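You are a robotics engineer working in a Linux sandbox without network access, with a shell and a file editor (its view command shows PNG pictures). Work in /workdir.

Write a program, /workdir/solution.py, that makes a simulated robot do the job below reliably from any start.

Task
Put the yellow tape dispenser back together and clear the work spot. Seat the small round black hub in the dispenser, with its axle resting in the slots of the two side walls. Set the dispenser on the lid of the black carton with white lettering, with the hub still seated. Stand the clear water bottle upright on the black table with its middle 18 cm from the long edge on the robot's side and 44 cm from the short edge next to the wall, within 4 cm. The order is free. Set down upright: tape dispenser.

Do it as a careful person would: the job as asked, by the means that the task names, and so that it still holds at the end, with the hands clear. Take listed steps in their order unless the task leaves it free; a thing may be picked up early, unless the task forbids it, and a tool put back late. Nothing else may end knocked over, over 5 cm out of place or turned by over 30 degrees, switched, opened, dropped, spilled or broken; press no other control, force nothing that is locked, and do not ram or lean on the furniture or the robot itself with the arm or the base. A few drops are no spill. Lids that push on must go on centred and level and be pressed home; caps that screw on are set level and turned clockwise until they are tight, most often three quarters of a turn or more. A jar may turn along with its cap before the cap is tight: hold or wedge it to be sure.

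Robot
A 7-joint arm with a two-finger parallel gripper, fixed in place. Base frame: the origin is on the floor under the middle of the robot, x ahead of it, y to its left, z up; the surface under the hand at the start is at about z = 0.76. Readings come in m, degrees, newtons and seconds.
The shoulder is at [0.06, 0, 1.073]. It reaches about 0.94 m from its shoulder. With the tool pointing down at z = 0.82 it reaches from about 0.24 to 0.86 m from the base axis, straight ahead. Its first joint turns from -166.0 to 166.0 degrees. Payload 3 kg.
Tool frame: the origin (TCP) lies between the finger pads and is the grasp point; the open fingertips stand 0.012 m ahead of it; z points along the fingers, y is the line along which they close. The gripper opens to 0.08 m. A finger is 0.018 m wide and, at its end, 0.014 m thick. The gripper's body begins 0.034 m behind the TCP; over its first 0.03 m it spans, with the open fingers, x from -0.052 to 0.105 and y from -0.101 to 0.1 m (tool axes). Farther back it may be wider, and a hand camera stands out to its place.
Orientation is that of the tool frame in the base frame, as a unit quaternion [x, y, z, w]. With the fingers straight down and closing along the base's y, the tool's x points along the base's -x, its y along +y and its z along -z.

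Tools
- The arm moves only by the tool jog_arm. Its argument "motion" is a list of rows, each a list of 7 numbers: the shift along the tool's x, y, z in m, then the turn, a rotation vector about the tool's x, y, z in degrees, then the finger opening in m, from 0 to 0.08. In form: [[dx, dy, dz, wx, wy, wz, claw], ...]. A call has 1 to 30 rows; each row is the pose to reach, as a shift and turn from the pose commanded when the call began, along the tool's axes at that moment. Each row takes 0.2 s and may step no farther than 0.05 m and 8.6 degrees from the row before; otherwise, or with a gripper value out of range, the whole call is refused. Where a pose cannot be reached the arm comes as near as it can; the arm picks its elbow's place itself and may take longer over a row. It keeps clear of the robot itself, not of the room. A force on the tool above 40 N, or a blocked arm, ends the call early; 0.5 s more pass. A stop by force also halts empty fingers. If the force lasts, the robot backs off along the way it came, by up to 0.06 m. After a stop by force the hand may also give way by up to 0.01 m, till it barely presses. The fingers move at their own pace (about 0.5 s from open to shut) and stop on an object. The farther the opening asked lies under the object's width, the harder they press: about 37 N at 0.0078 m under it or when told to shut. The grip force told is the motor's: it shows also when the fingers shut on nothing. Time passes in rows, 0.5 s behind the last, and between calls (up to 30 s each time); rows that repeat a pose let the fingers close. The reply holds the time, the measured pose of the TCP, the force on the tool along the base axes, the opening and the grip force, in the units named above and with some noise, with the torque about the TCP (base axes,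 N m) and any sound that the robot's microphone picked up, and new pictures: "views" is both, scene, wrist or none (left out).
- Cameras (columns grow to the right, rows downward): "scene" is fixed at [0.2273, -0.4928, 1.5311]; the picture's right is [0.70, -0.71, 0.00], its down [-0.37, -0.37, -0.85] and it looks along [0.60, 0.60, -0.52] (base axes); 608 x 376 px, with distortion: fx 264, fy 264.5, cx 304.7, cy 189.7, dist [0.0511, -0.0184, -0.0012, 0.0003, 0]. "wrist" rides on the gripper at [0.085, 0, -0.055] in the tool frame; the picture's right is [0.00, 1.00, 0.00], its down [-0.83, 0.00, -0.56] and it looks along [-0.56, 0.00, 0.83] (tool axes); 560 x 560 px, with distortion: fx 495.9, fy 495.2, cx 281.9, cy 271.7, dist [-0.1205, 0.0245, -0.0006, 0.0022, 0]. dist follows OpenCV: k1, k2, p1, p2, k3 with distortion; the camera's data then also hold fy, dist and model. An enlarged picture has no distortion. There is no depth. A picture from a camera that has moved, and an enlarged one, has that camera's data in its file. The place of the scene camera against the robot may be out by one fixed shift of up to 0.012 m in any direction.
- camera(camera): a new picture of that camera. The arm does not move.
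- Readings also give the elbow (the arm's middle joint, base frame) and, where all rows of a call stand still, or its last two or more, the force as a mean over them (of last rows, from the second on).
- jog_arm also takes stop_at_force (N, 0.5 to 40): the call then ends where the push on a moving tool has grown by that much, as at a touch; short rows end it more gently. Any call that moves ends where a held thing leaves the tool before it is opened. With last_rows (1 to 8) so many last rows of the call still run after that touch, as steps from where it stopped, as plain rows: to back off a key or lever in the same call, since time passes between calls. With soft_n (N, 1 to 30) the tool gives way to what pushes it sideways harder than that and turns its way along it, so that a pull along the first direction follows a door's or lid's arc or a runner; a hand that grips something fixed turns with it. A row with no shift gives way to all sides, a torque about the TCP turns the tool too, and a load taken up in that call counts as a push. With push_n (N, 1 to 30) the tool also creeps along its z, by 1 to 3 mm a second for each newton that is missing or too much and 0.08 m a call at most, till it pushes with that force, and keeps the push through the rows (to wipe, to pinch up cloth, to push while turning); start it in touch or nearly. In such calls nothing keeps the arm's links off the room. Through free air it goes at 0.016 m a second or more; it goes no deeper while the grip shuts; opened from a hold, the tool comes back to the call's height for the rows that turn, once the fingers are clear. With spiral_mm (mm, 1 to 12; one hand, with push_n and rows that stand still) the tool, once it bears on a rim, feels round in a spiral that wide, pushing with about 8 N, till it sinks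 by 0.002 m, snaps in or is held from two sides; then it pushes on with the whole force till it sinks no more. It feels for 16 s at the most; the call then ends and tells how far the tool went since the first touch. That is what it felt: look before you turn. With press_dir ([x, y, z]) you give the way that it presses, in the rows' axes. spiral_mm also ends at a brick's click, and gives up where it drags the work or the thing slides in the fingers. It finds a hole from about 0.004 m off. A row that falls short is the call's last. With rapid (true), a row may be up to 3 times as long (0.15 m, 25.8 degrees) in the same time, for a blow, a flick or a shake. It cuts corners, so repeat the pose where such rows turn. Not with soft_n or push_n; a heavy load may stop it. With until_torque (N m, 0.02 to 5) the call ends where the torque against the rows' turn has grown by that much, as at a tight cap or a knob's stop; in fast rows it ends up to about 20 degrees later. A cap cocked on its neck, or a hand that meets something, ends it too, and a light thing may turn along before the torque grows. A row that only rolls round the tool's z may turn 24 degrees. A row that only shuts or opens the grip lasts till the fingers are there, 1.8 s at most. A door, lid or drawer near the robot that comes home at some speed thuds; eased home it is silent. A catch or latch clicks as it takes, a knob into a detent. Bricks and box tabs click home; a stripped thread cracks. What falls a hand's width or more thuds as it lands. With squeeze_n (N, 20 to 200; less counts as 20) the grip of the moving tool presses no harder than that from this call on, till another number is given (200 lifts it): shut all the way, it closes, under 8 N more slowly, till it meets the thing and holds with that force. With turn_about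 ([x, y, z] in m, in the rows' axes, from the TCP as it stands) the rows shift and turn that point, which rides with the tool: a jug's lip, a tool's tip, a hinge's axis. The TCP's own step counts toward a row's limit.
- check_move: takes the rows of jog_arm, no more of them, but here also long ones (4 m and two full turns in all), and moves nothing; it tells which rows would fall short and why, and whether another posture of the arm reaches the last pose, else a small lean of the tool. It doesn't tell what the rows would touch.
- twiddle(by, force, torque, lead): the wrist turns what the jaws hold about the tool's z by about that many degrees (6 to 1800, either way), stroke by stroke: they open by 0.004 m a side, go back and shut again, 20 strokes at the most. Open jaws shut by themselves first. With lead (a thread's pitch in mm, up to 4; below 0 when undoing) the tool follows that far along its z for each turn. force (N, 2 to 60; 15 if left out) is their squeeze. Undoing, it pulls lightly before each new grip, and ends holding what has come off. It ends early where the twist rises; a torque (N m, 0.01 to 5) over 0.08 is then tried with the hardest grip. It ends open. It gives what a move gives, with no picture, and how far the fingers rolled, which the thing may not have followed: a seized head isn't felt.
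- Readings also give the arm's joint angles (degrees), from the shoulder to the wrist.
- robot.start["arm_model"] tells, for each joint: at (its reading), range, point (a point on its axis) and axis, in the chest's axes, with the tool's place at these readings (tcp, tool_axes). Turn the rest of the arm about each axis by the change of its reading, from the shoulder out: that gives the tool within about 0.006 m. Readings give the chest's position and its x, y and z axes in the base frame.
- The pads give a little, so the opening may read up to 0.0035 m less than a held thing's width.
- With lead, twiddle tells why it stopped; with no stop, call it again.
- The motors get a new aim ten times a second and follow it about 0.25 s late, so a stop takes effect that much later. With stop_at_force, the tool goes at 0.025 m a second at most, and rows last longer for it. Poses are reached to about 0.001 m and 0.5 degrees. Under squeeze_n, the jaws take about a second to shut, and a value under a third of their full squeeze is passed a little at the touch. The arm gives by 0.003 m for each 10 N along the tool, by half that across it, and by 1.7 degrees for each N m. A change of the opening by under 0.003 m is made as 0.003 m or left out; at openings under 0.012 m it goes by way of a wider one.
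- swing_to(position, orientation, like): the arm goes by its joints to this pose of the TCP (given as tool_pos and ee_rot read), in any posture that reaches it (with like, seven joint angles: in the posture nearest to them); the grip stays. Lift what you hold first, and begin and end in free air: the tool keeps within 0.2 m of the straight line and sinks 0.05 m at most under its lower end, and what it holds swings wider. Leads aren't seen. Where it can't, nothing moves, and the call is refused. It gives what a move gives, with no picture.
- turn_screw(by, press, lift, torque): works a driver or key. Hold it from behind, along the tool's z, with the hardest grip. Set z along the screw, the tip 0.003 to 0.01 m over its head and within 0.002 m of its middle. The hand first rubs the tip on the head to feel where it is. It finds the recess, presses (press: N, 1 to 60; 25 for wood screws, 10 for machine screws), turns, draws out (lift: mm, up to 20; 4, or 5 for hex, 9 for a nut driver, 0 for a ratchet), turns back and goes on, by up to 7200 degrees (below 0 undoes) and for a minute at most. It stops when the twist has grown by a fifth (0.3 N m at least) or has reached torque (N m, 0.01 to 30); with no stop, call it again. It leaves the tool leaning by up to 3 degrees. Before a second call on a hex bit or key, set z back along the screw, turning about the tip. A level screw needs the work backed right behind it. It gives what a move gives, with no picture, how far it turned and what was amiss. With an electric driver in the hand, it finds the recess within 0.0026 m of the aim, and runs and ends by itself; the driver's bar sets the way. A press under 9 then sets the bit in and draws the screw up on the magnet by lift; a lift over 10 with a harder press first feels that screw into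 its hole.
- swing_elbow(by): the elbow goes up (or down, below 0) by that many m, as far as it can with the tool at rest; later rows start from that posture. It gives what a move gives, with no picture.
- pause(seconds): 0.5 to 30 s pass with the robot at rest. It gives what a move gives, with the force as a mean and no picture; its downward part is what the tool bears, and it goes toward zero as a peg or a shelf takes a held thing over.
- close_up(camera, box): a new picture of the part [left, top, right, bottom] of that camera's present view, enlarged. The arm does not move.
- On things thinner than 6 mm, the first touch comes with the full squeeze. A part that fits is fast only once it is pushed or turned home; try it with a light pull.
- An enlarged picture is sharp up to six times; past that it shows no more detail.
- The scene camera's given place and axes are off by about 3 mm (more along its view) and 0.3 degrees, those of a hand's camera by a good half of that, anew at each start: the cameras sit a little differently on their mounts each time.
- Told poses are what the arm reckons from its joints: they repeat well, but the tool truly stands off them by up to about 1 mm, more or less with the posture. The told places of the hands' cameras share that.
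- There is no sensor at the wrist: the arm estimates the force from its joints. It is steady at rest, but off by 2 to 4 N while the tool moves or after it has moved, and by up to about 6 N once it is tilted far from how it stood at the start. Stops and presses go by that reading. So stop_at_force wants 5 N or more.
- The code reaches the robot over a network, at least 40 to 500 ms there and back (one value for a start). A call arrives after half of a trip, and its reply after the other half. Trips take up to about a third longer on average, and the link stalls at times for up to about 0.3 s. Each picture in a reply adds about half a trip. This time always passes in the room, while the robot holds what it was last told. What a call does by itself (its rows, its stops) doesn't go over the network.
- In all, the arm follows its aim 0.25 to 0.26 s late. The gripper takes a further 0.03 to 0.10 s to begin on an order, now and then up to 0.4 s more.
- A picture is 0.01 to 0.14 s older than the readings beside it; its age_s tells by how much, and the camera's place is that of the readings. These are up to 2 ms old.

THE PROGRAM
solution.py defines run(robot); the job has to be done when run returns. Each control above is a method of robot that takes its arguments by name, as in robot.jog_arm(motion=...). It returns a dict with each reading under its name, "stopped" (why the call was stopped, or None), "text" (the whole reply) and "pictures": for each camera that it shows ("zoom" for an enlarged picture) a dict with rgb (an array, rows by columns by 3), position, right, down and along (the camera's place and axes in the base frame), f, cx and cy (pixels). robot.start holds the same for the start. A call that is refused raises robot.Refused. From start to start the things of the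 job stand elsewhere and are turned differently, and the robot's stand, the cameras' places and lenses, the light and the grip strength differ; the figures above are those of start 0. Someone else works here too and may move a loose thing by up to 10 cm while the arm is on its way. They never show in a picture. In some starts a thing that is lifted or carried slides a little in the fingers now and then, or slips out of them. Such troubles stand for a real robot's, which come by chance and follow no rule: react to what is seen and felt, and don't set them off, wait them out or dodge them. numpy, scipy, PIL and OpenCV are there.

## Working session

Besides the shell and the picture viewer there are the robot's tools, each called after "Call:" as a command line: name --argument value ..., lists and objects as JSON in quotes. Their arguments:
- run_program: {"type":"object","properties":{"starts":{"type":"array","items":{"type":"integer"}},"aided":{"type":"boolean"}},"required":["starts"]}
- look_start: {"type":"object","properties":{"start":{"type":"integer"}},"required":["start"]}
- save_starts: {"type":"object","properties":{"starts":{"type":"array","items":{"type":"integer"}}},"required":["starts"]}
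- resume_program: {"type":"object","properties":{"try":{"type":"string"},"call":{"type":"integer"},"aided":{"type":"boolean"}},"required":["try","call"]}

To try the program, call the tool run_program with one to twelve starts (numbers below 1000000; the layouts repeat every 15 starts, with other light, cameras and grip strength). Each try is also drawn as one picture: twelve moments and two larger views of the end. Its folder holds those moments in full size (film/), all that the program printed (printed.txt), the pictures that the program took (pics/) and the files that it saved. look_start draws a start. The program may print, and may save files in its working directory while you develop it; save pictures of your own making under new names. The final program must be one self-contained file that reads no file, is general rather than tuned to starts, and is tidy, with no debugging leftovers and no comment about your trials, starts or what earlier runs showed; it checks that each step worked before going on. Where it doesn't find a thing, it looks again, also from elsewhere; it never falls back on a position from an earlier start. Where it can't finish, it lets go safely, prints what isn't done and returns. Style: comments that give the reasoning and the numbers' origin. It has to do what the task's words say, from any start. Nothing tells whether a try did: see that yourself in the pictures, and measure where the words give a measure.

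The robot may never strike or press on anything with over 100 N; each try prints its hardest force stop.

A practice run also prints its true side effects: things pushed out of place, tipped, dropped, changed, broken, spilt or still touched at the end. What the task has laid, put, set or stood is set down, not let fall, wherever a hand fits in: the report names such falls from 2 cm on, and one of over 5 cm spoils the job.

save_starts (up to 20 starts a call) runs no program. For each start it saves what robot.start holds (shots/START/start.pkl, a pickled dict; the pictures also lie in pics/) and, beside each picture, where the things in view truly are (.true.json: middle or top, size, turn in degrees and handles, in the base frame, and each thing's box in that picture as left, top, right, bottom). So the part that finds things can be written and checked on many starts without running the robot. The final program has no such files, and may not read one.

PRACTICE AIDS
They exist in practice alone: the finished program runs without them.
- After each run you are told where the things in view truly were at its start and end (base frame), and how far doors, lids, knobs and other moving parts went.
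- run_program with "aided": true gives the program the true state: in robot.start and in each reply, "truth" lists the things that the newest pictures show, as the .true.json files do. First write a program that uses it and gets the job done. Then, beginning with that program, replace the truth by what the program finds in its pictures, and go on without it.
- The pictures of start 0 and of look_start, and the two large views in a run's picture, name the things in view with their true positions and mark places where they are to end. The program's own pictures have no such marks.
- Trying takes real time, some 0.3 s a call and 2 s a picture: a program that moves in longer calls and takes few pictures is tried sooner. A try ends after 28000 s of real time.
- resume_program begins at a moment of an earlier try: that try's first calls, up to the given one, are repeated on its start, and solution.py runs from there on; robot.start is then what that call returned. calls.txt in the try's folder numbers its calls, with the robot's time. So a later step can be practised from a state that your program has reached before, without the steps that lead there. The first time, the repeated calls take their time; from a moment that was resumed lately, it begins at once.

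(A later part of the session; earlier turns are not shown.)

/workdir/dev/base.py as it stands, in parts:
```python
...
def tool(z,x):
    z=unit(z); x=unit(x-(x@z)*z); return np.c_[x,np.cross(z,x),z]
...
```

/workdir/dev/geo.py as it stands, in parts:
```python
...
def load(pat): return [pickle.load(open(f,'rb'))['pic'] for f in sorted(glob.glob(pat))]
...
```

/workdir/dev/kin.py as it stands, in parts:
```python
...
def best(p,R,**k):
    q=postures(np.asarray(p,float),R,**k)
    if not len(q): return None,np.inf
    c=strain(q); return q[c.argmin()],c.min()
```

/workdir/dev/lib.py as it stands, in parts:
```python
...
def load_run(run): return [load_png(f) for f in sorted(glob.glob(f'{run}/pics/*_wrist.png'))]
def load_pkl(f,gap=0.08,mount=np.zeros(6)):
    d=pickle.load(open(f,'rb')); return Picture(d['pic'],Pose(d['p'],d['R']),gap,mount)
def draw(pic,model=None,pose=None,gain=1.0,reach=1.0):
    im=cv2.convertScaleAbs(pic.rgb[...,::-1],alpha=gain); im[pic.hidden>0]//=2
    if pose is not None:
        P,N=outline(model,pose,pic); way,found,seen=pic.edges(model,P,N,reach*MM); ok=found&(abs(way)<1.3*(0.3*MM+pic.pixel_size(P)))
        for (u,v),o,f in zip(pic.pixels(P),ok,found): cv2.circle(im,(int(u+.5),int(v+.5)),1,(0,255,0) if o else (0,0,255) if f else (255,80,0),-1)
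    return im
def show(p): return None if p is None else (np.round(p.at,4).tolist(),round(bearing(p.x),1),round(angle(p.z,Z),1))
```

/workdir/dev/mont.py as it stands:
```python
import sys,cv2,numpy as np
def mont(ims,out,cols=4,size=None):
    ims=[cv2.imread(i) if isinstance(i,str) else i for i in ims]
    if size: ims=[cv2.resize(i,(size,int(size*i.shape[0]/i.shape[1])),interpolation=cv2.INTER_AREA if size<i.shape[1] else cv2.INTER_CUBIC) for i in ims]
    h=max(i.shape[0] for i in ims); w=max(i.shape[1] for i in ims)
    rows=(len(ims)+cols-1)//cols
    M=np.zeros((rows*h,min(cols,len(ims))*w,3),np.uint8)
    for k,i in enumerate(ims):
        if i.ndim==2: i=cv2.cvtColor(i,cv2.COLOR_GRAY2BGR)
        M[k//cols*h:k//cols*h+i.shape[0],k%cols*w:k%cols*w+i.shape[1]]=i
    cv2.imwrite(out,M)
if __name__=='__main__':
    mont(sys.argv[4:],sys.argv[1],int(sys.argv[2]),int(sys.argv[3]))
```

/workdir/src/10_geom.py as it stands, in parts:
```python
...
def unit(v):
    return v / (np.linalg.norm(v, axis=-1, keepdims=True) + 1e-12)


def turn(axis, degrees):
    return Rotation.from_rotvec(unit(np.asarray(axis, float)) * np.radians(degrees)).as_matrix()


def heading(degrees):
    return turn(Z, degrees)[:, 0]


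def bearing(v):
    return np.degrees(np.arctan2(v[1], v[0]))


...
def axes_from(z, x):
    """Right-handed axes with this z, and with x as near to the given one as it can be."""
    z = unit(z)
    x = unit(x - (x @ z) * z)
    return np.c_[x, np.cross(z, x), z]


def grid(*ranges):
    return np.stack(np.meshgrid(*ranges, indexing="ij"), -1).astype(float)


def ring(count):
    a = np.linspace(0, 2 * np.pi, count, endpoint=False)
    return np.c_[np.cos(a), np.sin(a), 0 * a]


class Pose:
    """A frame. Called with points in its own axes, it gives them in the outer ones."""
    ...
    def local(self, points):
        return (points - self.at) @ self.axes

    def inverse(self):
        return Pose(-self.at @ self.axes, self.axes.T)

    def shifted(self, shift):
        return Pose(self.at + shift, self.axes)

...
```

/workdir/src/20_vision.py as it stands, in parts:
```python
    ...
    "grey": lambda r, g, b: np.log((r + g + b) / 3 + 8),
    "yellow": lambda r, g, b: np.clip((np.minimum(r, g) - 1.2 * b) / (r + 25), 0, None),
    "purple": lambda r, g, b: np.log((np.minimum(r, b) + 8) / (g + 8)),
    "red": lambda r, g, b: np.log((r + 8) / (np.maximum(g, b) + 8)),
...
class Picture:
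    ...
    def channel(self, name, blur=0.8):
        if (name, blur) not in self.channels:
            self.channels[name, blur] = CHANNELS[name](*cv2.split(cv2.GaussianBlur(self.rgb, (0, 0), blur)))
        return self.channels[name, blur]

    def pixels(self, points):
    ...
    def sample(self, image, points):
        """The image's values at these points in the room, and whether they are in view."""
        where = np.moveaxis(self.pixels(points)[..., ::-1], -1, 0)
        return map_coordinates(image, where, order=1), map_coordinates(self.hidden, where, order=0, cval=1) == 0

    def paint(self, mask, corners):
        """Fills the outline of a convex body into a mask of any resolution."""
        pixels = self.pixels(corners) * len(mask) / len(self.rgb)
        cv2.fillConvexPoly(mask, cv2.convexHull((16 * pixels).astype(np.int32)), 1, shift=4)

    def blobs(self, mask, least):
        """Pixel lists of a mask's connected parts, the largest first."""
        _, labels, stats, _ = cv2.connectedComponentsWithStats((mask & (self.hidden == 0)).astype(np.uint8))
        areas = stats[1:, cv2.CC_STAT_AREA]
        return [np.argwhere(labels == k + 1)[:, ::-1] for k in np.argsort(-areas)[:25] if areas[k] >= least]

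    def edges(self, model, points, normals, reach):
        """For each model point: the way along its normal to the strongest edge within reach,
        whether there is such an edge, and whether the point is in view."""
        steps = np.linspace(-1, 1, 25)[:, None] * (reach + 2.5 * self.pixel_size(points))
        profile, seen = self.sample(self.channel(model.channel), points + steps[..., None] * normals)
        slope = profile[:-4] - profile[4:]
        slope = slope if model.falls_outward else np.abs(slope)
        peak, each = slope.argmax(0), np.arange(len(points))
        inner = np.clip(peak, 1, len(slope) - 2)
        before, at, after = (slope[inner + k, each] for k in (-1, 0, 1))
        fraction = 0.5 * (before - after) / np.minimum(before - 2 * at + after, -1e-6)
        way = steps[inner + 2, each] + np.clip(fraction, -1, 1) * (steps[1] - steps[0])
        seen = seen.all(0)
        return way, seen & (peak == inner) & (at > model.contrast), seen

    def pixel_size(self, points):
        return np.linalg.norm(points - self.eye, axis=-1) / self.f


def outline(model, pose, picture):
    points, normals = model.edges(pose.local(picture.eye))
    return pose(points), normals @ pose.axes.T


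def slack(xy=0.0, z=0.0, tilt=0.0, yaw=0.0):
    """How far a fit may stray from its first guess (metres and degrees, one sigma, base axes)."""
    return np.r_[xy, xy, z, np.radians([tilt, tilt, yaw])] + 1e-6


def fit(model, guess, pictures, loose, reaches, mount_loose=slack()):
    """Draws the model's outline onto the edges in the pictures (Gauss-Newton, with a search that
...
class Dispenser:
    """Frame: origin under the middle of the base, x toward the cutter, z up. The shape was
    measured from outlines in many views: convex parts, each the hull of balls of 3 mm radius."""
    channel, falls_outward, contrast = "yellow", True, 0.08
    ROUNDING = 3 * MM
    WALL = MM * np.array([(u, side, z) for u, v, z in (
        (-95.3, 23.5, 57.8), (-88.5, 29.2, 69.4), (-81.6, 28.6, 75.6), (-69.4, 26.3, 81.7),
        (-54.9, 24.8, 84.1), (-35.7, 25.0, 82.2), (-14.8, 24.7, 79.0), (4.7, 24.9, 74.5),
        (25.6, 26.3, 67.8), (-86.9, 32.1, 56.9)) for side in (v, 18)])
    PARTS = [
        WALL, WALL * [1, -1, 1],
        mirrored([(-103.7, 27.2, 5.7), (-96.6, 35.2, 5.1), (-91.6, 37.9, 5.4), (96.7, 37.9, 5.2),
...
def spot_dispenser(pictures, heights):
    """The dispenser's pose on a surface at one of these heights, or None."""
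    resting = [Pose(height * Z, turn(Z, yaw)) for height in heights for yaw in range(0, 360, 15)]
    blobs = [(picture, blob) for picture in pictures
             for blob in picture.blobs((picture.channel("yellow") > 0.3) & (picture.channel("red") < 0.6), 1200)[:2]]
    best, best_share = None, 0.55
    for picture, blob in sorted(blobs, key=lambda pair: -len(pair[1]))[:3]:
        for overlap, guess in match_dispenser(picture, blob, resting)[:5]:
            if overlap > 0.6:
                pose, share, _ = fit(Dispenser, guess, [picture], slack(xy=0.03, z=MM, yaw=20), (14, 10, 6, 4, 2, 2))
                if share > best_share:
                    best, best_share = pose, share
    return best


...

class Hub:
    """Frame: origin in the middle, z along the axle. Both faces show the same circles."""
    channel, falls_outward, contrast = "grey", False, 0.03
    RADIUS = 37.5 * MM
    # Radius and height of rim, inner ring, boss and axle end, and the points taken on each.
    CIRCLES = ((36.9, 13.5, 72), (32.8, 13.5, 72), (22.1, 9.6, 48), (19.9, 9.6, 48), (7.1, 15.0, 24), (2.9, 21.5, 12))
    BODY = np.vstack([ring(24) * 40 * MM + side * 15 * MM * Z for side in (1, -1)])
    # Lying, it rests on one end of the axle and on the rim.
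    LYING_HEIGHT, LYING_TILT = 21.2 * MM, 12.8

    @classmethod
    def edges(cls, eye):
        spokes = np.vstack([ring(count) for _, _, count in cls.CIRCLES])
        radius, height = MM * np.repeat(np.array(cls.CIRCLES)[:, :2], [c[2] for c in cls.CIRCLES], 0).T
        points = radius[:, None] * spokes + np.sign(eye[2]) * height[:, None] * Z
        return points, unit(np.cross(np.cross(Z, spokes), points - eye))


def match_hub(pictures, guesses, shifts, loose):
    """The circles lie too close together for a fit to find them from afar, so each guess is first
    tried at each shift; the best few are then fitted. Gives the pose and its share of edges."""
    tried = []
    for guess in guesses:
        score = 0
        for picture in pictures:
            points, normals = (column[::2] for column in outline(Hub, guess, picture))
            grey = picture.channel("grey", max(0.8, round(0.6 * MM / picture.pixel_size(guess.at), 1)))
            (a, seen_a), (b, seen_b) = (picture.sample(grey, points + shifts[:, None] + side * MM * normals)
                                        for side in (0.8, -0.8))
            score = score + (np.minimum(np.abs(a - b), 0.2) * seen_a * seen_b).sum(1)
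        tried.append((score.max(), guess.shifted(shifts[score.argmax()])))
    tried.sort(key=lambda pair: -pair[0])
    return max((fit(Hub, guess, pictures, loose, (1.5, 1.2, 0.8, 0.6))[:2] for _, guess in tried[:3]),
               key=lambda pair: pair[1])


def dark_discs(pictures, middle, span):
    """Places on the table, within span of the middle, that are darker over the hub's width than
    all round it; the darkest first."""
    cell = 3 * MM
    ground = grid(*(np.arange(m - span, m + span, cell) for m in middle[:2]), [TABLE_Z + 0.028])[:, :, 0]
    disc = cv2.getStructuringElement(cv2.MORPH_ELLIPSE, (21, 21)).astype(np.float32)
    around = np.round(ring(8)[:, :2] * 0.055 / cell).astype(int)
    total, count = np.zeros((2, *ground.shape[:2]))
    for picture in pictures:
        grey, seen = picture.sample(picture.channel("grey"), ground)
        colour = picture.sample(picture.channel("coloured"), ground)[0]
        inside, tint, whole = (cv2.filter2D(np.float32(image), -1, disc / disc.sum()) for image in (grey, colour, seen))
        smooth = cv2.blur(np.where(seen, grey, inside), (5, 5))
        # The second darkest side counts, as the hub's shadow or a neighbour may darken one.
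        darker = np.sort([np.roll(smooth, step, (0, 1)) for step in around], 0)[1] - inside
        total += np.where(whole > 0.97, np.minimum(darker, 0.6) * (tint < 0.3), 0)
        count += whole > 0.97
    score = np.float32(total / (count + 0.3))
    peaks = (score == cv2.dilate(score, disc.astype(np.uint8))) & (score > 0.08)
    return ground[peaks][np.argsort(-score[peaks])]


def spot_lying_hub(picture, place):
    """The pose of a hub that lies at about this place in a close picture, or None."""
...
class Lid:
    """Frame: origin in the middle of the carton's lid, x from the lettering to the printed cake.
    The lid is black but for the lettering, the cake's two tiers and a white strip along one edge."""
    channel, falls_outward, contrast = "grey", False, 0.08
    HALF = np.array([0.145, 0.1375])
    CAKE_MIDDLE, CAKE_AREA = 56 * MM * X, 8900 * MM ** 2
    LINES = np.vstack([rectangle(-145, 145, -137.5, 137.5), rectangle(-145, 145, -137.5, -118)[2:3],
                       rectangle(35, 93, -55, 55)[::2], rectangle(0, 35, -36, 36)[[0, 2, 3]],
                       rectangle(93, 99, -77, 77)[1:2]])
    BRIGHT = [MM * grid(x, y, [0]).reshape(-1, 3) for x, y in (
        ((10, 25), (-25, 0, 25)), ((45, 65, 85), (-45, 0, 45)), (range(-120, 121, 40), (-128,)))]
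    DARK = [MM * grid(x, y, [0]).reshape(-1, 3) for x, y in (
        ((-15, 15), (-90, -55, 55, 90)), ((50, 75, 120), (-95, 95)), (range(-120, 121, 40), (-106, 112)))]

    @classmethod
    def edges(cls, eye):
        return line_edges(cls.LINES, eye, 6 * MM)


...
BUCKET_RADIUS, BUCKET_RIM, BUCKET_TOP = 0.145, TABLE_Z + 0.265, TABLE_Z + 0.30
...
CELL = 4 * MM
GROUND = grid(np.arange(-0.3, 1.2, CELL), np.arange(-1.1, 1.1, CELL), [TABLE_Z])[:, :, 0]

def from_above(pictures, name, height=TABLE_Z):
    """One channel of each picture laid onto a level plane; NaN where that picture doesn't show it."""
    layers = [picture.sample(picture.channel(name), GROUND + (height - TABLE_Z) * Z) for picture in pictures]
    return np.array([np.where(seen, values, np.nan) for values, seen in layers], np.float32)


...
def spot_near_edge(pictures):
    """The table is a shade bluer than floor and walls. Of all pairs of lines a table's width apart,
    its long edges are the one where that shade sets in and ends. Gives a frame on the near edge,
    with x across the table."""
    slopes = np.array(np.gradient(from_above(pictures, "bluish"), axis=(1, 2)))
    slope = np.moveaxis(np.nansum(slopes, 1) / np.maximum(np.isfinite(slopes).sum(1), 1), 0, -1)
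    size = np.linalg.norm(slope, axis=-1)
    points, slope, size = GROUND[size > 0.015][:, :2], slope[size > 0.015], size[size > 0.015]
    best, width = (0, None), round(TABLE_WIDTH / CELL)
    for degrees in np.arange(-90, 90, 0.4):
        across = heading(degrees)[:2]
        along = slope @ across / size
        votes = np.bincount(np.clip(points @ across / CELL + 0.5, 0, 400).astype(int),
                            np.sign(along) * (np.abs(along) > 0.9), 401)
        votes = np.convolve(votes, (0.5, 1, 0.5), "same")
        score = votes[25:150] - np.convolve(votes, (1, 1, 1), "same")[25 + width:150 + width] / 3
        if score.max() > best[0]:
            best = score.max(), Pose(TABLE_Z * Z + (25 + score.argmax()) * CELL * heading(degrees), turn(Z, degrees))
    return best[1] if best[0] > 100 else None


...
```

```bash
cd /workdir && python3 - <<'E'
import re
s=open('src/20_vision.py').read()
s=s.replace('''    "yellow": lambda r, g, b: np.clip((np.minimum(r, g) - 1.2 * b) / (r + 25), 0, None),
''','''    "yellow": lambda r, g, b: np.clip(np.minimum(r, g) - 1.2 * b, 0, None) / 255,
    "pure yellow": lambda r, g, b: (np.minimum(r / 0.8, g / 0.6) - 2 * b) / (np.maximum(r / 0.8, g / 0.6) + 25),
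''')
s=s.replace('''picture.blobs((picture.channel("yellow") > 0.3) & (picture.channel("red") < 0.6), 1200)''','''picture.blobs(picture.channel("pure yellow") > 0.3, 1200)''')
s=s.replace('"yellow", True, 0.08','"yellow", True, 0.03')
open('src/20_vision.py','w').write(s)
E
cat > dev/t4.py <<'E'
from lib import *
x=pickle.load(open('v/fit.pkl','rb')); print(x[:14].round(4))
H=[load_pkl(f) for f in sorted(glob.glob('runs/012_start0/*hub.pkl'))]
g=Pose([0.565,-0.065,0.7812],turn(heading(120),12.8))
for p in H: print(np.round(p.eye-g.at,2),round(p.f),round(bearing(p.tool.x)),show(spot_lying_hub(p,g.at)))
g=spot_lying_hub(H[0],g.at)
for zs in (0.01,0.3,3):
  H=[load_pkl(f) for f in sorted(glob.glob('runs/012_start0/*hub.pkl'))]
  P,sh,m=fit(Hub,g,H,slack(xy=.005,z=zs*MM,tilt=3),(3,2,2,1.5,1.5,1,1,.6,.6,.6),slack(.003,.003,.3,.3)); print(show(P),sh,(m[:3]*1e3).round(2),np.degrees(m[3:]).round(2))
ims=[]
for f in sorted(glob.glob('runs/012_start0/*disp.pkl'))+sorted(glob.glob('runs/008_start0/*over.pkl')):
    p=load_pkl(f,mount=m); g=Pose([0.58,-0.27,0.76],turn(Z,160))
    if 'over' in f: p.paint(p.hidden,p.tool(Pose([0,0,.006],axes_from(np.array([np.sin(1.012),0,-np.cos(1.012)]),Y))(Hub.BODY)))
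    a,s1,_=fit(Dispenser,g,[p],slack(xy=.005,yaw=3),(3,2,1,1)); b,s2,_=fit(Dispenser,g,[p],slack(xy=.005,z=.005,yaw=3),(3,2,1,1))
    print(f[-12:],(g.local(p.eye)*1000).round(),(g.local(a(Dispenser.SEAT))*1e3-Dispenser.SEAT*1e3).round(1),round(bearing(a.x),1),round(s1,2),(g.local(b(Dispenser.SEAT))*1e3-Dispenser.SEAT*1e3).round(1),round(bearing(b.x),1),round(s2,2)); ims.append(draw(p,Dispenser,b))
mont(ims[0:24:3]+ims[-3:],'v/m.png',4,460)
E
python3 dev/t4.py
```

```text
[-2.1000e-03  5.0000e-04  1.3000e-03 -1.7000e-03  5.0000e-04  7.0000e-04
  5.7960e-01 -2.7070e-01  7.6000e-01  2.7903e+00  7.9550e-01 -9.5100e-02
  1.4121e+00 -8.0600e-02]
[0.   0.   0.21] 1048 -180 ([0.5646, -0.0663, 0.7821], np.float64(-0.5), np.float64(11.1))
[-0.  -0.   0.2] 1048 0 ([0.566, -0.0648, 0.782], np.float64(-0.5), np.float64(11.4))
[-0.  -0.   0.2] 1048 -90 ([0.5657, -0.0664, 0.7821], np.float64(-0.5), np.float64(11.4))
[-0.07 -0.07  0.18] 1048 -135 ([0.5648, -0.0667, 0.7819], np.float64(-0.6), np.float64(12.4))
[0.07 0.07 0.18] 1048 45 None
[ 0.09 -0.09  0.16] 1048 -45 ([0.5663, -0.0659, 0.7817], np.float64(-0.6), np.float64(12.7))
[-0.09  0.09  0.16] 1048 135 ([0.5637, -0.0651, 0.7817], np.float64(-0.7), np.float64(12.8))
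[ 0.03 -0.16  0.12] 1048 -80 ([0.5657, -0.0669, 0.7814], np.float64(-0.6), np.float64(12.7))
[0.03 0.16 0.12] 1048 80 ([0.5647, -0.0642, 0.7816], np.float64(-0.7), np.float64(13.0))
[-0.13 -0.08  0.13] 1048 -150 ([0.5645, -0.0665, 0.7817], np.float64(-0.7), np.float64(12.7))
([0.565, -0.0656, 0.7821], np.float64(-0.7), np.float64(12.9)) 0.9340579710144927 [-1.53  0.79  0.52] [-0.03 -0.02  0.13]
([0.565, -0.0656, 0.7816], np.float64(-0.7), np.float64(12.8)) 0.9398550724637681 [-1.46  1.04  1.02] [-0.03 -0.06  0.25]
([0.565, -0.0656, 0.7816], np.float64(-0.7), np.float64(12.8)) 0.9409420289855073 [-1.46  1.04  1.03] [-0.03 -0.06  0.26]
/00_disp.pkl [ -0.   0. 334.] [-0.1  1.1  0. ] 159.8 0.96 [-0.   1.1  0.6] 159.8 0.96
/01_disp.pkl [  2.   1. 335.] [-0.3  0.5  0. ] 159.8 0.96 [-0.2  0.5  1. ] 159.8 0.96
/02_disp.pkl [  1.   2. 334.] [0.1 0.1 0. ] 159.8 0.96 [0.2 0.1 0.9] 159.8 0.96
/03_disp.pkl [ -1.   1. 335.] [0.6 1.3 0. ] 159.8 0.96 [0.7 1.3 0.9] 159.8 0.96
/04_disp.pkl [136.  49. 296.] [-0.   1.5  0. ] 159.6 0.97 [0.1 1.6 0.6] 159.7 0.97
/05_disp.pkl [ 63. 130. 295.] [-0.3  1.3  0. ] 159.7 0.95 [-0.2  1.5  0.5] 159.8 0.95
/06_disp.pkl [-48. 136. 297.] [-0.4  0.9  0. ] 159.8 0.94 [-0.6  1.2  0.5] 159.8 0.95
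/07_disp.pkl [-130.   63.  296.] [-0.1  0.6 -0. ] 159.7 0.96 [-0.1  0.5 -0.3] 159.7 0.96
/08_disp.pkl [-136.  -48.  296.] [0.3 0.7 0. ] 159.6 0.95 [0.2 0.7 0.3] 159.6 0.95
/09_disp.pkl [ -62. -130.  296.] [0.3 0.7 0. ] 159.6 0.91 [0.1 0.3 0.8] 159.7 0.94
/10_disp.pkl [  49. -135.  295.] [0.4 1.4 0. ] 159.7 0.95 [0.4 1.2 0.5] 159.6 0.95
/11_disp.pkl [130. -61. 296.] [0.2 1.6 0. ] 159.6 0.96 [0.4 1.5 0.7] 159.5 0.97
/12_disp.pkl [175. 145. 224.] [0.1 1.1 0. ] 159.6 0.98 [0.5 1.6 0.9] 159.7 0.99
/13_disp.pkl [ 21. 226. 223.] [0.  0.8 0. ] 159.7 0.93 [0.1 1.2 0.5] 159.7 0.94
/14_disp.pkl [-144.  176.  224.] [-0.3  1.3 -0. ] 159.6 0.94 [-0.3  1.2 -0.2] 159.6 0.94
/15_disp.pkl [-175. -144.  224.] [ 0.1  0.6 -0. ] 159.7 0.94 [ 0.2  0.6 -0.1] 159.7 0.94
/16_disp.pkl [ -21. -226.  224.] [0.4 0.9 0. ] 159.5 0.92 [0.4 0.3 0.7] 159.6 0.93
/17_disp.pkl [ 145. -174.  224.] [0.2 1.2 0. ] 159.6 0.96 [0.4 0.8 0.6] 159.5 0.97
/18_disp.pkl [225. -20. 224.] [0.3 1.3 0. ] 159.7 0.96 [1.  1.3 1. ] 159.6 0.97
/19_disp.pkl [270.   0. 146.] [0.2 1.5 0. ] 159.7 0.83 [1.2 1.6 0.9] 159.6 0.88
/20_disp.pkl [  1. 271. 145.] [-0.2  1.1  0. ] 159.6 0.92 [-0.2  1.5  0.3] 159.6 0.93
/21_disp.pkl [  -0. -270.  145.] [0.3 0.7 0. ] 159.4 0.91 [0.3 0.4 0.2] 159.4 0.91
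/22_disp.pkl [193. 192. 145.] [0.2 1.  0. ] 159.6 0.94 [0.4 1.2 0.3] 159.7 0.94
/23_disp.pkl [ 191. -190.  145.] [0.5 1.2 0. ] 159.5 0.93 [0.7 0.9 0.3] 159.5 0.95
/05_over.pkl [ -34. -102.  199.] [-0.2  0.5 -0. ] 159.6 0.95 [-0.5  1.3 -0.7] 159.6 0.95
/06_over.pkl [ -34. -102.  160.] [-0.1  0.6 -0. ] 159.5 0.99 [-0.6  2.4 -1. ] 159.7 1.0
/07_over.pkl [ -34. -102.  132.] [-0.1  0.1  0. ] 159.8 0.97 [ 0.3 -1.3  0.5] 159.6 0.97
```

View /workdir/v/m.png

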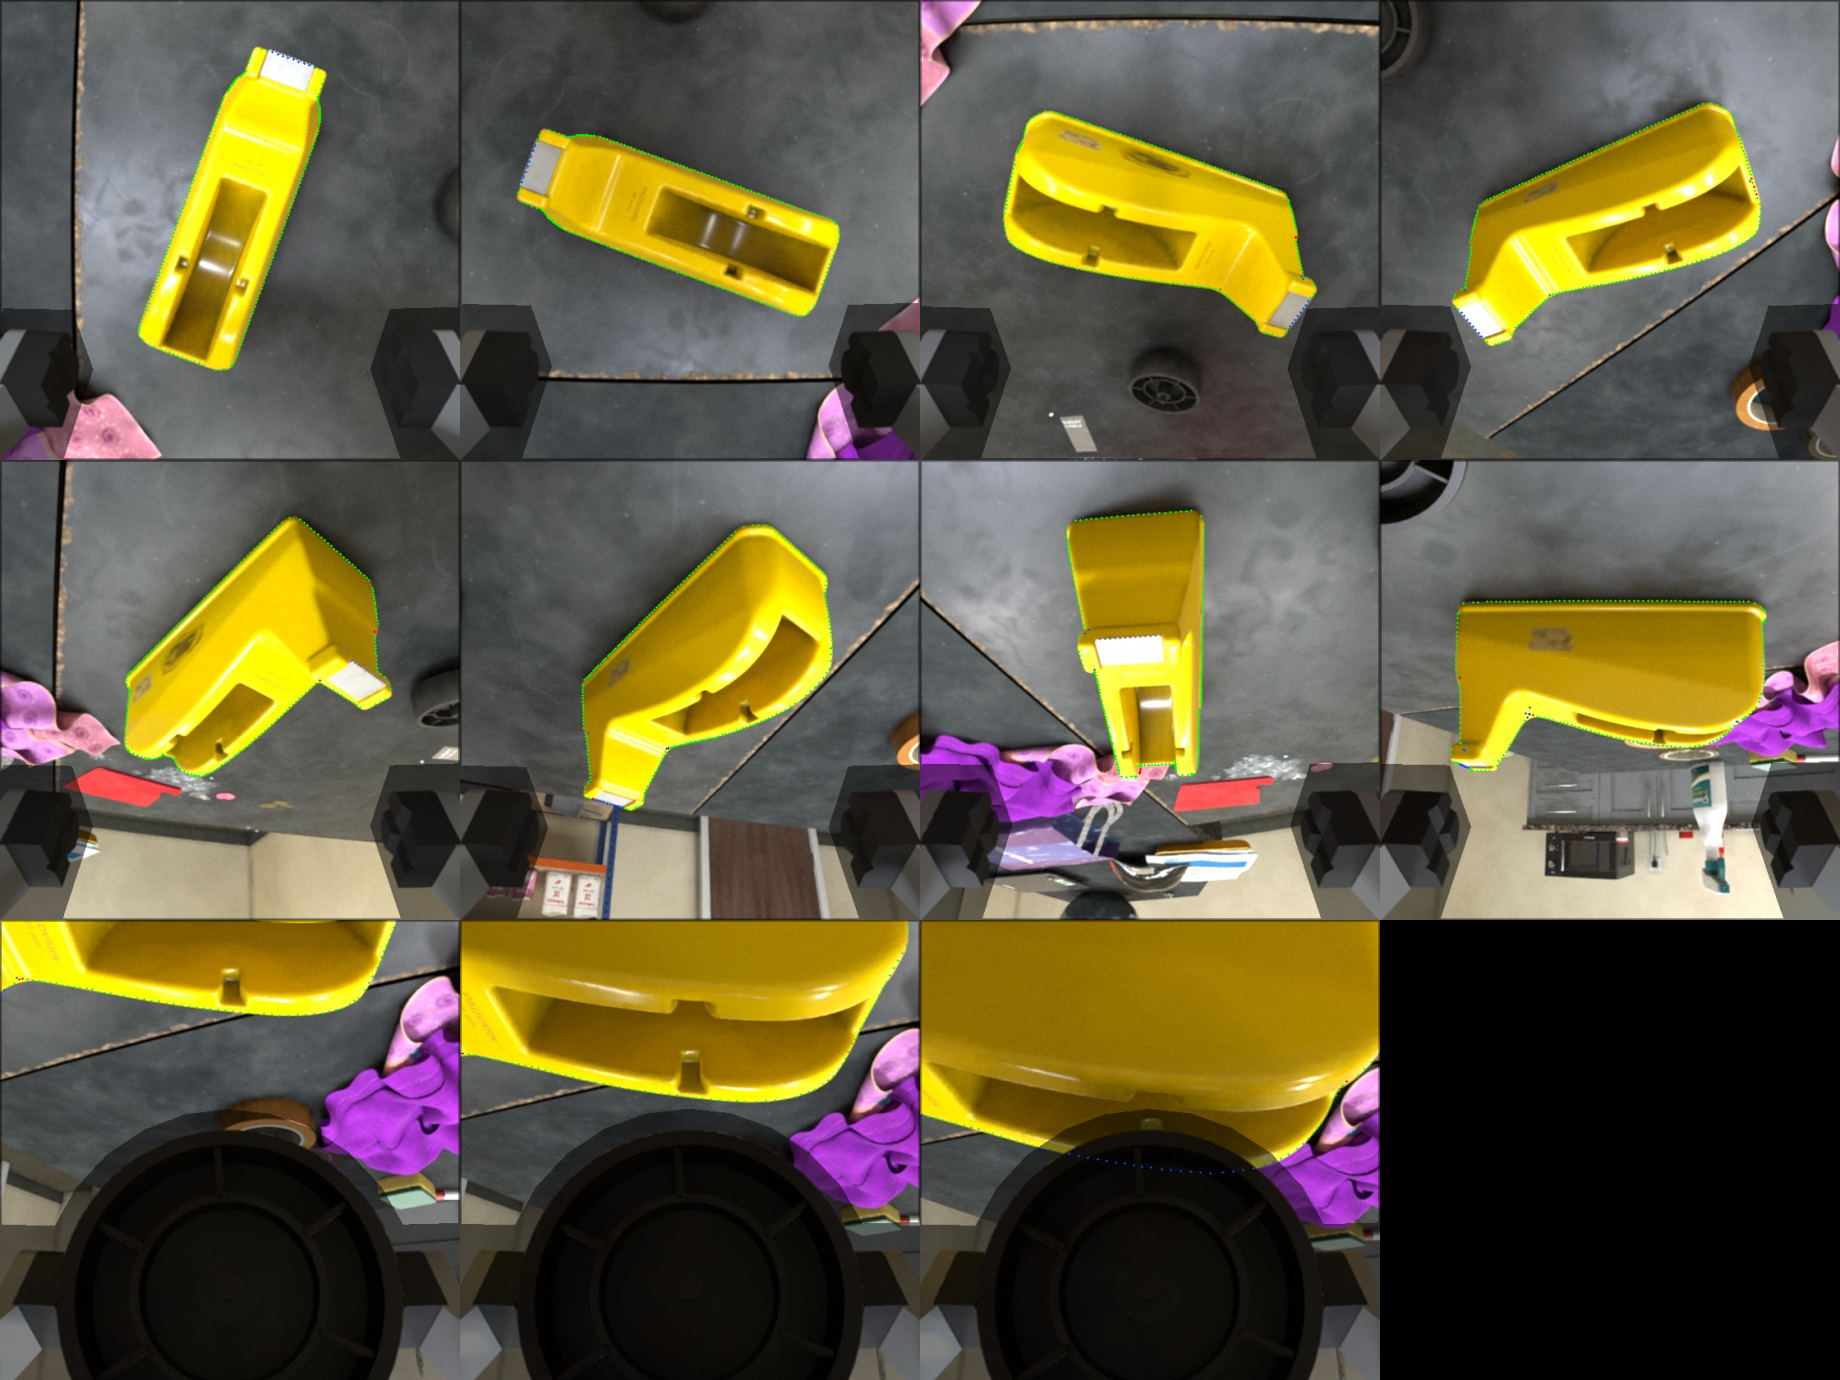

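```bash
cd /workdir && python3 - <<'E'
s=open('src/20_vision.py').read()
a=s.index('def from_above'); b=s.index('    best, width = (0, None)')
s=s[:a]+'''def steps_in(pictures, name, height, least):
    """Lays one channel of the pictures onto a level plane. Gives the points where it steps by more
    than least from cell to cell, and the way in which it rises. Edges at other heights fall
    apart between the pictures, edges at this height add up."""
    points, rises = [], []
    for picture in pictures:
        values, seen = picture.sample(picture.channel(name), GROUND + (height - TABLE_Z) * Z)
        slope = np.stack(np.gradient(np.where(seen, values, np.nan)), -1)
        steep = np.linalg.norm(slope, axis=-1) > least
        points.append(GROUND[steep][:, :2])
        rises.append(unit(slope[steep]))
    return np.vstack(points), np.vstack(rises)


def spot_bucket(pictures):
    """The middle of the red bucket: the point that its rim's edges face from a radius away."""
    points, rises = steps_in(pictures, "red", BUCKET_RIM, 0.3)
    bins = [np.r_[line, np.inf] - CELL / 2 for line in (GROUND[:, 0, 0], GROUND[0, :, 1])]
    votes = cv2.GaussianBlur(np.histogram2d(*(points + BUCKET_RADIUS * rises).T, bins)[0], (0, 0), 3)
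    return GROUND[np.unravel_index(votes.argmax(), votes.shape)] if votes.max() > 0.8 else None


def spot_near_edge(pictures):
    """The table is a shade bluer than floor and walls. Of all pairs of lines a table's width apart,
    its long edges are the one where that shade sets in and ends. Gives a frame on the near edge,
    with x across the table."""
    points, rises = steps_in(pictures, "bluish", TABLE_Z, 0.02)
'''+s[b:]
s=s.replace("along = slope @ across / size","along = rises @ across")
s=s.replace("return GROUND[np.unravel_index(votes.argmax(), votes.shape)] if","print('bv',votes.max())\n    return GROUND[np.unravel_index(votes.argmax(), votes.shape)] if").replace("    return best[1] if best[0] > 100 else None","    print('ev',best[0])\n    return best[1] if best[0] > 100 else None")
open('src/20_vision.py','w').write(s)
E
cat > dev/t4.py <<'E'
from lib import *
m=np.r_[np.array([-1.46,1.04,1.02])*MM,np.radians([-0.03,-0.06,0.25])]
ims=[]
for f in sorted(glob.glob('runs/008_start0/0[2-7]*.pkl')):
    p=load_pkl(f,0.08 if 'at' in f else 0.074,m); t=time.time()
    guesses=[p.tool@Pose([0,0,.006],axes_from(np.sin(np.radians(a))*X-np.cos(np.radians(a))*Z,Y)) for a in range(38,80,5)]
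    sh=(MM*grid(np.arange(-12,13,1.5),[0],np.arange(-12,13,1.5)).reshape(-1,3))@p.tool.axes.T
    H,s=match_hub([p],guesses,sh,slack(.005,.005,4,4)); h=p.tool.inverse()@H
    print(f[-11:],(h.at*1e3).round(2),np.degrees([np.arctan2(h.z[0],-h.z[2]),np.arcsin(h.z[1])]).round(2),round(s,2),round(time.time()-t,2)); ims.append(draw(p,Hub,H,2.0,.6))
mont(ims,'v/m.png',3,560)
for s in range(15,23):
    P=load_run(f'runs/013_start{s}'); T=pickle.load(open(f'runs/013_start{s}/T.pkl','rb')); S=P[:6]
    h=np.array(T['tape hub']['centre']); A=turn(Z,T['tape hub']['yaw']-120); W=lambda x,y,z:A@np.array([x-0.565,y+0.065,0])+[h[0],h[1],z]
    e=lambda p,q:None if p is None else np.round((np.asarray(p)-q)*1000,1).tolist()
    E=spot_near_edge(S); c=E.local(W(.225,.6355,.76)); print(s,'bucket',e(spot_bucket(S),W(.406,.453,.76)),' edge',round(c[0]*1000,1),round(bearing(E.x)-T['tape hub']['yaw']+120,1))
    out=[]
    for c in dark_discs(S,np.array([0.5,0]),0.8)[:6]:
        p=min(S,key=lambda p:np.linalg.norm(p.pixels(c)-[280,230]))
        at = np.r_[c[:2], TABLE_Z + Hub.LYING_HEIGHT]
        g=[Pose(at, turn(heading(a), Hub.LYING_TILT)) for a in range(0, 360, 60)]; sh=MM * grid(np.arange(-21, 22, 1.5), np.arange(-21, 22, 1.5), [0]).reshape(-1, 3)
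        H,q=match_hub([p],g,sh,slack(xy=0.01, z=0.3 * MM, tilt=5)); out.append((int(np.linalg.norm(H.at-h)*1000),round(float(q),2)))
    print('   ',out)
E
python3 dev/t4.py
```

```text
0/02_at.pkl [-8.76  0.85 11.14] [55.27 -1.43] 0.82 0.15
03_held.pkl [-9.24  0.25 10.92] [56.24 -0.36] 0.79 0.15
04_held.pkl [-9.09 -0.02 10.88] [55.76 -0.07] 0.74 0.13
05_over.pkl [-1.013e+01 -1.000e-02  1.136e+01] [58.82 -0.69] 0.83 0.12
06_over.pkl [-10.08   0.03  11.12] [59.16 -0.52] 0.78 0.12
07_over.pkl [-10.19  -0.18  11.48] [56.36 -0.18] 0.79 0.12
ev 1010.1666666666666
bv 4.799953524268298
15 bucket [2.0, -1.0, 0.0]  edge 5.0 0.0
    [(615, 0.46), (720, 0.19), (1, 0.67), (530, 0.53), (503, 0.47), (572, 0.48)]
ev 1058.0
bv 4.655382271712416
16 bucket [-2.0, -3.0, 0.0]  edge 5.0 0.0
    [(527, 0.56), (527, 0.58), (3, 0.73), (663, 0.22), (640, 0.28), (614, 0.46)]
ev 1136.5
bv 6.738764777783988
17 bucket [-2.0, -5.0, 0.0]  edge 5.0 0.0
    [(2, 0.66), (567, 0.54), (607, 0.5), (638, 0.22), (614, 0.24), (497, 0.54)]
ev 857.6666666666666
bv 5.733728555726461
18 bucket [-3.9, -1.7, 0.0]  edge 2.8 -0.2
    [(6, 0.58), (826, 0.63), (971, 0.74), (884, 0.29), (295, 0.23), (448, 0.4)]
ev 1502.5
bv 4.525610727142197
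19 bucket [-4.0, -5.0, 0.0]  edge 7.0 0.0
    [(8, 0.54), (707, 0.34), (763, 0.26), (721, 0.3), (613, 0.43), (147, 0.43)]
ev 1209.1666666666667
bv 4.016805502720128
20 bucket [-6.0, -7.0, 0.0]  edge 5.0 0.0
    [(5, 0.67), (697, 0.24), (608, 0.47), (524, 0.53), (561, 0.55), (522, 0.42)]
ev 1097.6666666666667
bv 5.705564398229216
21 bucket [-2.0, -5.0, 0.0]  edge 5.0 0.0
    [(3, 0.7), (569, 0.55), (656, 0.26), (609, 0.47), (613, 0.25), (520, 0.58)]
ev 1498.8333333333333
bv 4.89539975978114
22 bucket [-4.0, -7.0, 0.0]  edge -1.8 -0.4
    [(3, 0.67), (728, 0.37), (728, 0.37), (728, 0.37), (728, 0.37), (728, 0.37)]
```

View /workdir/v/m.png

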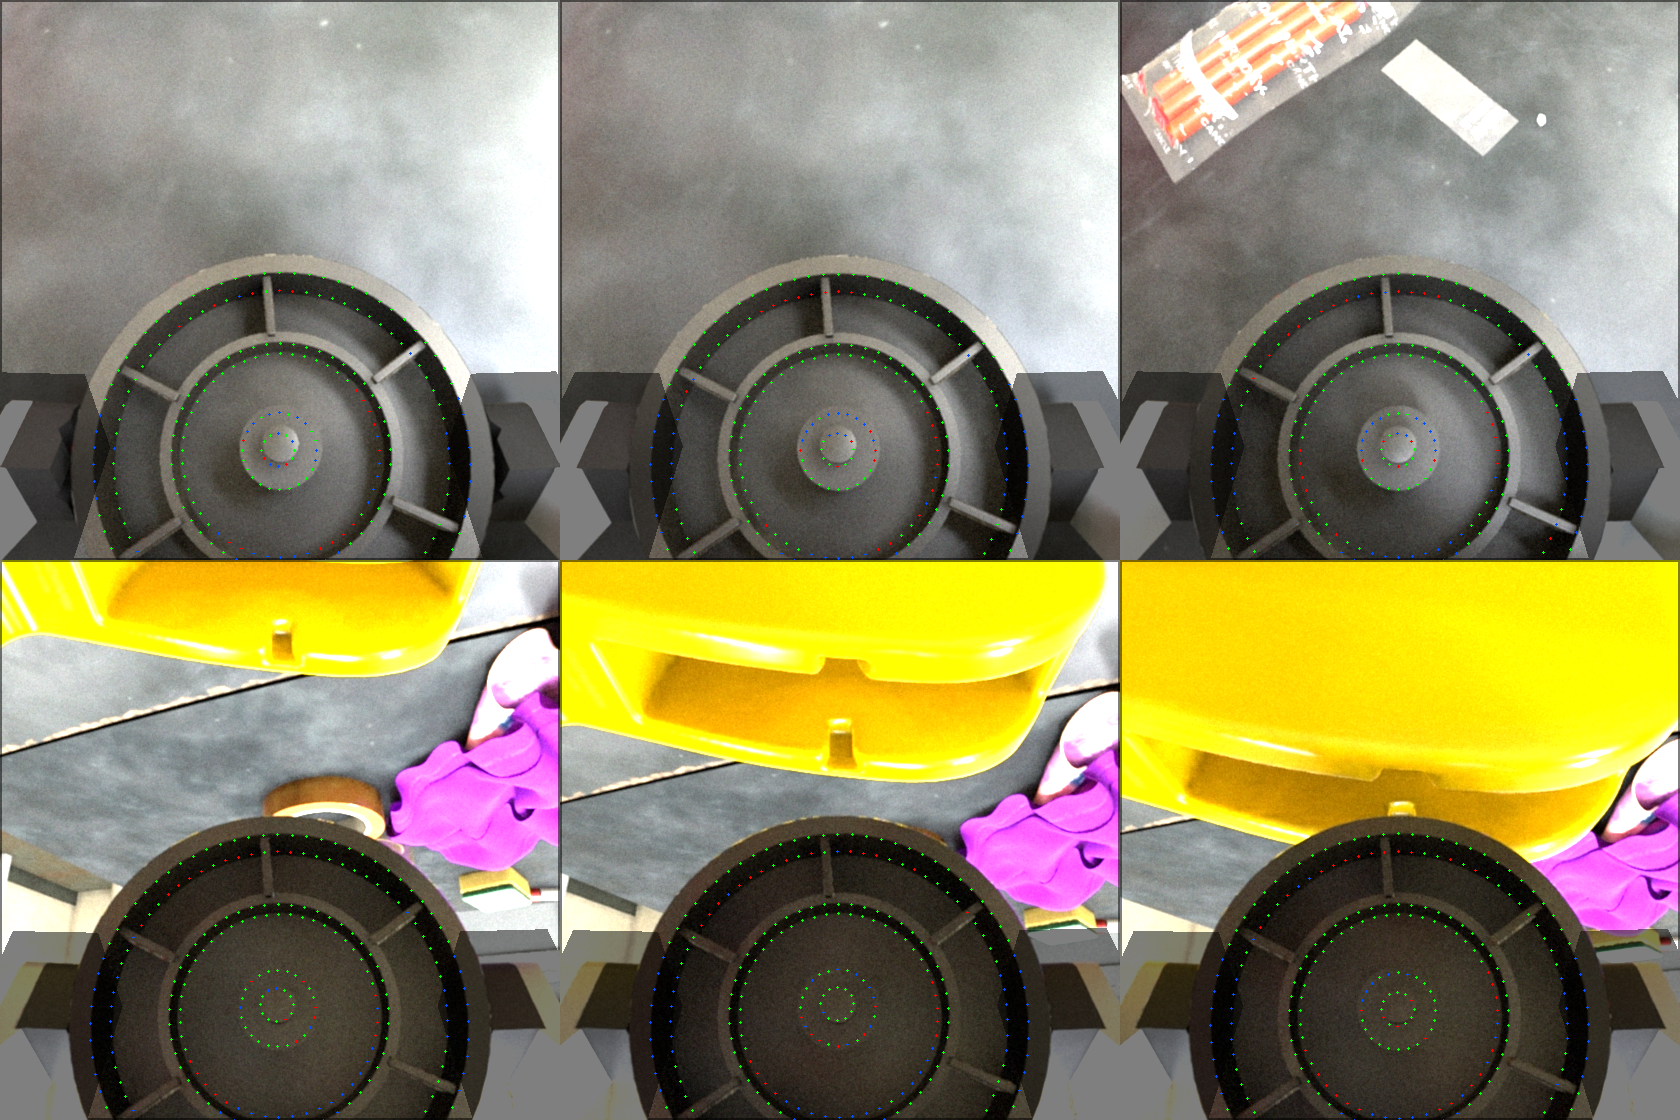

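```bash
cd /workdir && python3 - <<'E'
s=open('src/20_vision.py').read()
s=s.replace("    print('bv',votes.max())\n","").replace("    print('ev',best[0])\n","").replace("votes.max() > 0.8 else","votes.max() > 1.5 else").replace("best[0] > 100 else","best[0] > 300 else")
a=s.index('class Hub:'); b=s.index('def dark_discs')
s=s[:a]+'''class Hub:
    """Frame: origin in the middle, z along the axle. Both faces show the same circles."""
    channel, contrast = "grey", 0.03
    RADIUS = 37.5 * MM
    # Rim, inner ring, boss and axle end: radius, height, and whether the picture gets darker (1) or
    # lighter (-1) outward or may do either (0). Without that, one circle passes for its neighbour.
    CIRCLES = np.array([(36.9, 13.5, 0), (32.8, 13.5, -1), (22.1, 9.6, 1), (19.9, 9.6, -1), (7.1, 15.0, 0), (2.9, 21.5, 0)])
    COUNTS = (72, 72, 48, 48, 24, 12)
    SPOKES = np.vstack([ring(count) for count in COUNTS])
    falls = np.repeat(CIRCLES[:, 2], COUNTS)
    BODY = np.vstack([ring(24) * 40 * MM + side * 15 * MM * Z for side in (1, -1)])
    # Lying, it rests on one end of the axle and on the rim.
    LYING_HEIGHT, LYING_TILT = 21.2 * MM, 12.8

    @classmethod
    def edges(cls, eye):
        radius, height = MM * np.repeat(cls.CIRCLES[:, :2], cls.COUNTS, 0).T
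        side = np.sign(eye[2])
        points = radius[:, None] * cls.SPOKES + side * height[:, None] * Z
        return points, side * unit(np.cross(np.cross(Z, cls.SPOKES), eye - points))


def match_hub(pictures, guesses, shifts, loose):
    """The circles lie too close together for a fit to find them from afar, so each guess is first
    tried at each shift; the best few are then fitted. Gives the pose and its share of edges."""
    tried = []
    for guess in guesses:
        score = 0
        for picture in pictures:
            points, normals = (column[::2] for column in outline(Hub, guess, picture))
            grey = picture.channel("grey", max(0.8, round(0.6 * MM / picture.pixel_size(guess.at), 1)))
            (inner, seen_in), (outer, seen_out) = (picture.sample(grey, points + shifts[:, None] + way * normals)
                                                   for way in (-0.8 * MM, 0.8 * MM))
            score = score + (np.clip(signed(inner - outer, Hub.falls[::2]), -0.2, 0.2) * seen_in * seen_out).sum(1)
        tried.append((score.max(), guess.shifted(shifts[score.argmax()])))
    tried.sort(key=lambda pair: -pair[0])
    return max((fit(Hub, guess, pictures, loose, (1.5, 1.2, 0.8, 0.6))[:2] for _, guess in tried[:3]),
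               key=lambda pair: pair[1])


'''+s[b:]
s=s.replace('''        slope = profile[:-4] - profile[4:]
        slope = slope if model.falls_outward else np.abs(slope)
''','''        slope = signed(profile[:-4] - profile[4:], model.falls)
''')
s=s.replace('''def outline(model, pose, picture):''','''def signed(drop, falls):
    """An edge's strength, given whether its channel is to fall (1), rise (-1) or do either (0)."""
    return np.where(falls == 0, np.abs(drop), falls * drop)


def outline(model, pose, picture):''')
s=s.replace('channel, falls_outward, contrast = "yellow", True, 0.03','channel, falls, contrast = "yellow", 1, 0.03').replace('channel, falls_outward, contrast = "grey", False, 0.08','channel, falls, contrast = "grey", 0, 0.08')
open('src/20_vision.py','w').write(s)
E
python3 dev/t4.py
```

```text
0/02_at.pkl [0.13 0.86 4.81] [57.89 -0.14] 0.97 0.14
03_held.pkl [-0.41  0.35  4.76] [58.01 -0.11] 0.97 0.12
04_held.pkl [-0.12  0.12  4.44] [57.9  -0.23] 0.98 0.12
05_over.pkl [-1.46  0.09  5.4 ] [58.93 -0.09] 0.97 0.13
06_over.pkl [-1.54  0.14  5.21] [ 5.815e+01 -1.000e-02] 0.96 0.13
07_over.pkl [-1.51 -0.06  5.34] [ 5.86e+01 -3.00e-02] 0.95 0.13
15 bucket [2.0, -1.0, 0.0]  edge 5.0 0.0
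    [(631, 0.37), (691, 0.17), (1, 0.77), (535, 0.35), (493, 0.41), (583, 0.48)]
16 bucket [-2.0, -3.0, 0.0]  edge 5.0 0.0
    [(534, 0.4), (534, 0.4), (1, 0.76), (677, 0.16), (633, 0.21), (617, 0.35)]
17 bucket [-2.0, -5.0, 0.0]  edge 5.0 0.0
    [(0, 0.75), (566, 0.43), (611, 0.38), (654, 0.17), (609, 0.19), (497, 0.45)]
18 bucket [-3.9, -1.7, 0.0]  edge 2.8 -0.2
    [(1, 0.7), (827, 0.49), (974, 0.6), (888, 0.26), (287, 0.16), (447, 0.33)]
19 bucket [-4.0, -5.0, 0.0]  edge 7.0 0.0
    [(3, 0.66), (708, 0.24), (760, 0.2), (756, 0.21), (615, 0.34), (160, 0.32)]
20 bucket [-6.0, -7.0, 0.0]  edge 5.0 0.0
    [(3, 0.78), (690, 0.22), (613, 0.36), (531, 0.35), (574, 0.48), (522, 0.38)]
21 bucket [-2.0, -5.0, 0.0]  edge 5.0 0.0
    [(1, 0.75), (561, 0.46), (663, 0.18), (614, 0.39), (620, 0.21), (498, 0.46)]
22 bucket [-4.0, -7.0, 0.0]  edge -1.8 -0.4
    [(2, 0.74), (725, 0.24), (725, 0.24), (725, 0.24), (725, 0.24), (725, 0.24)]
```

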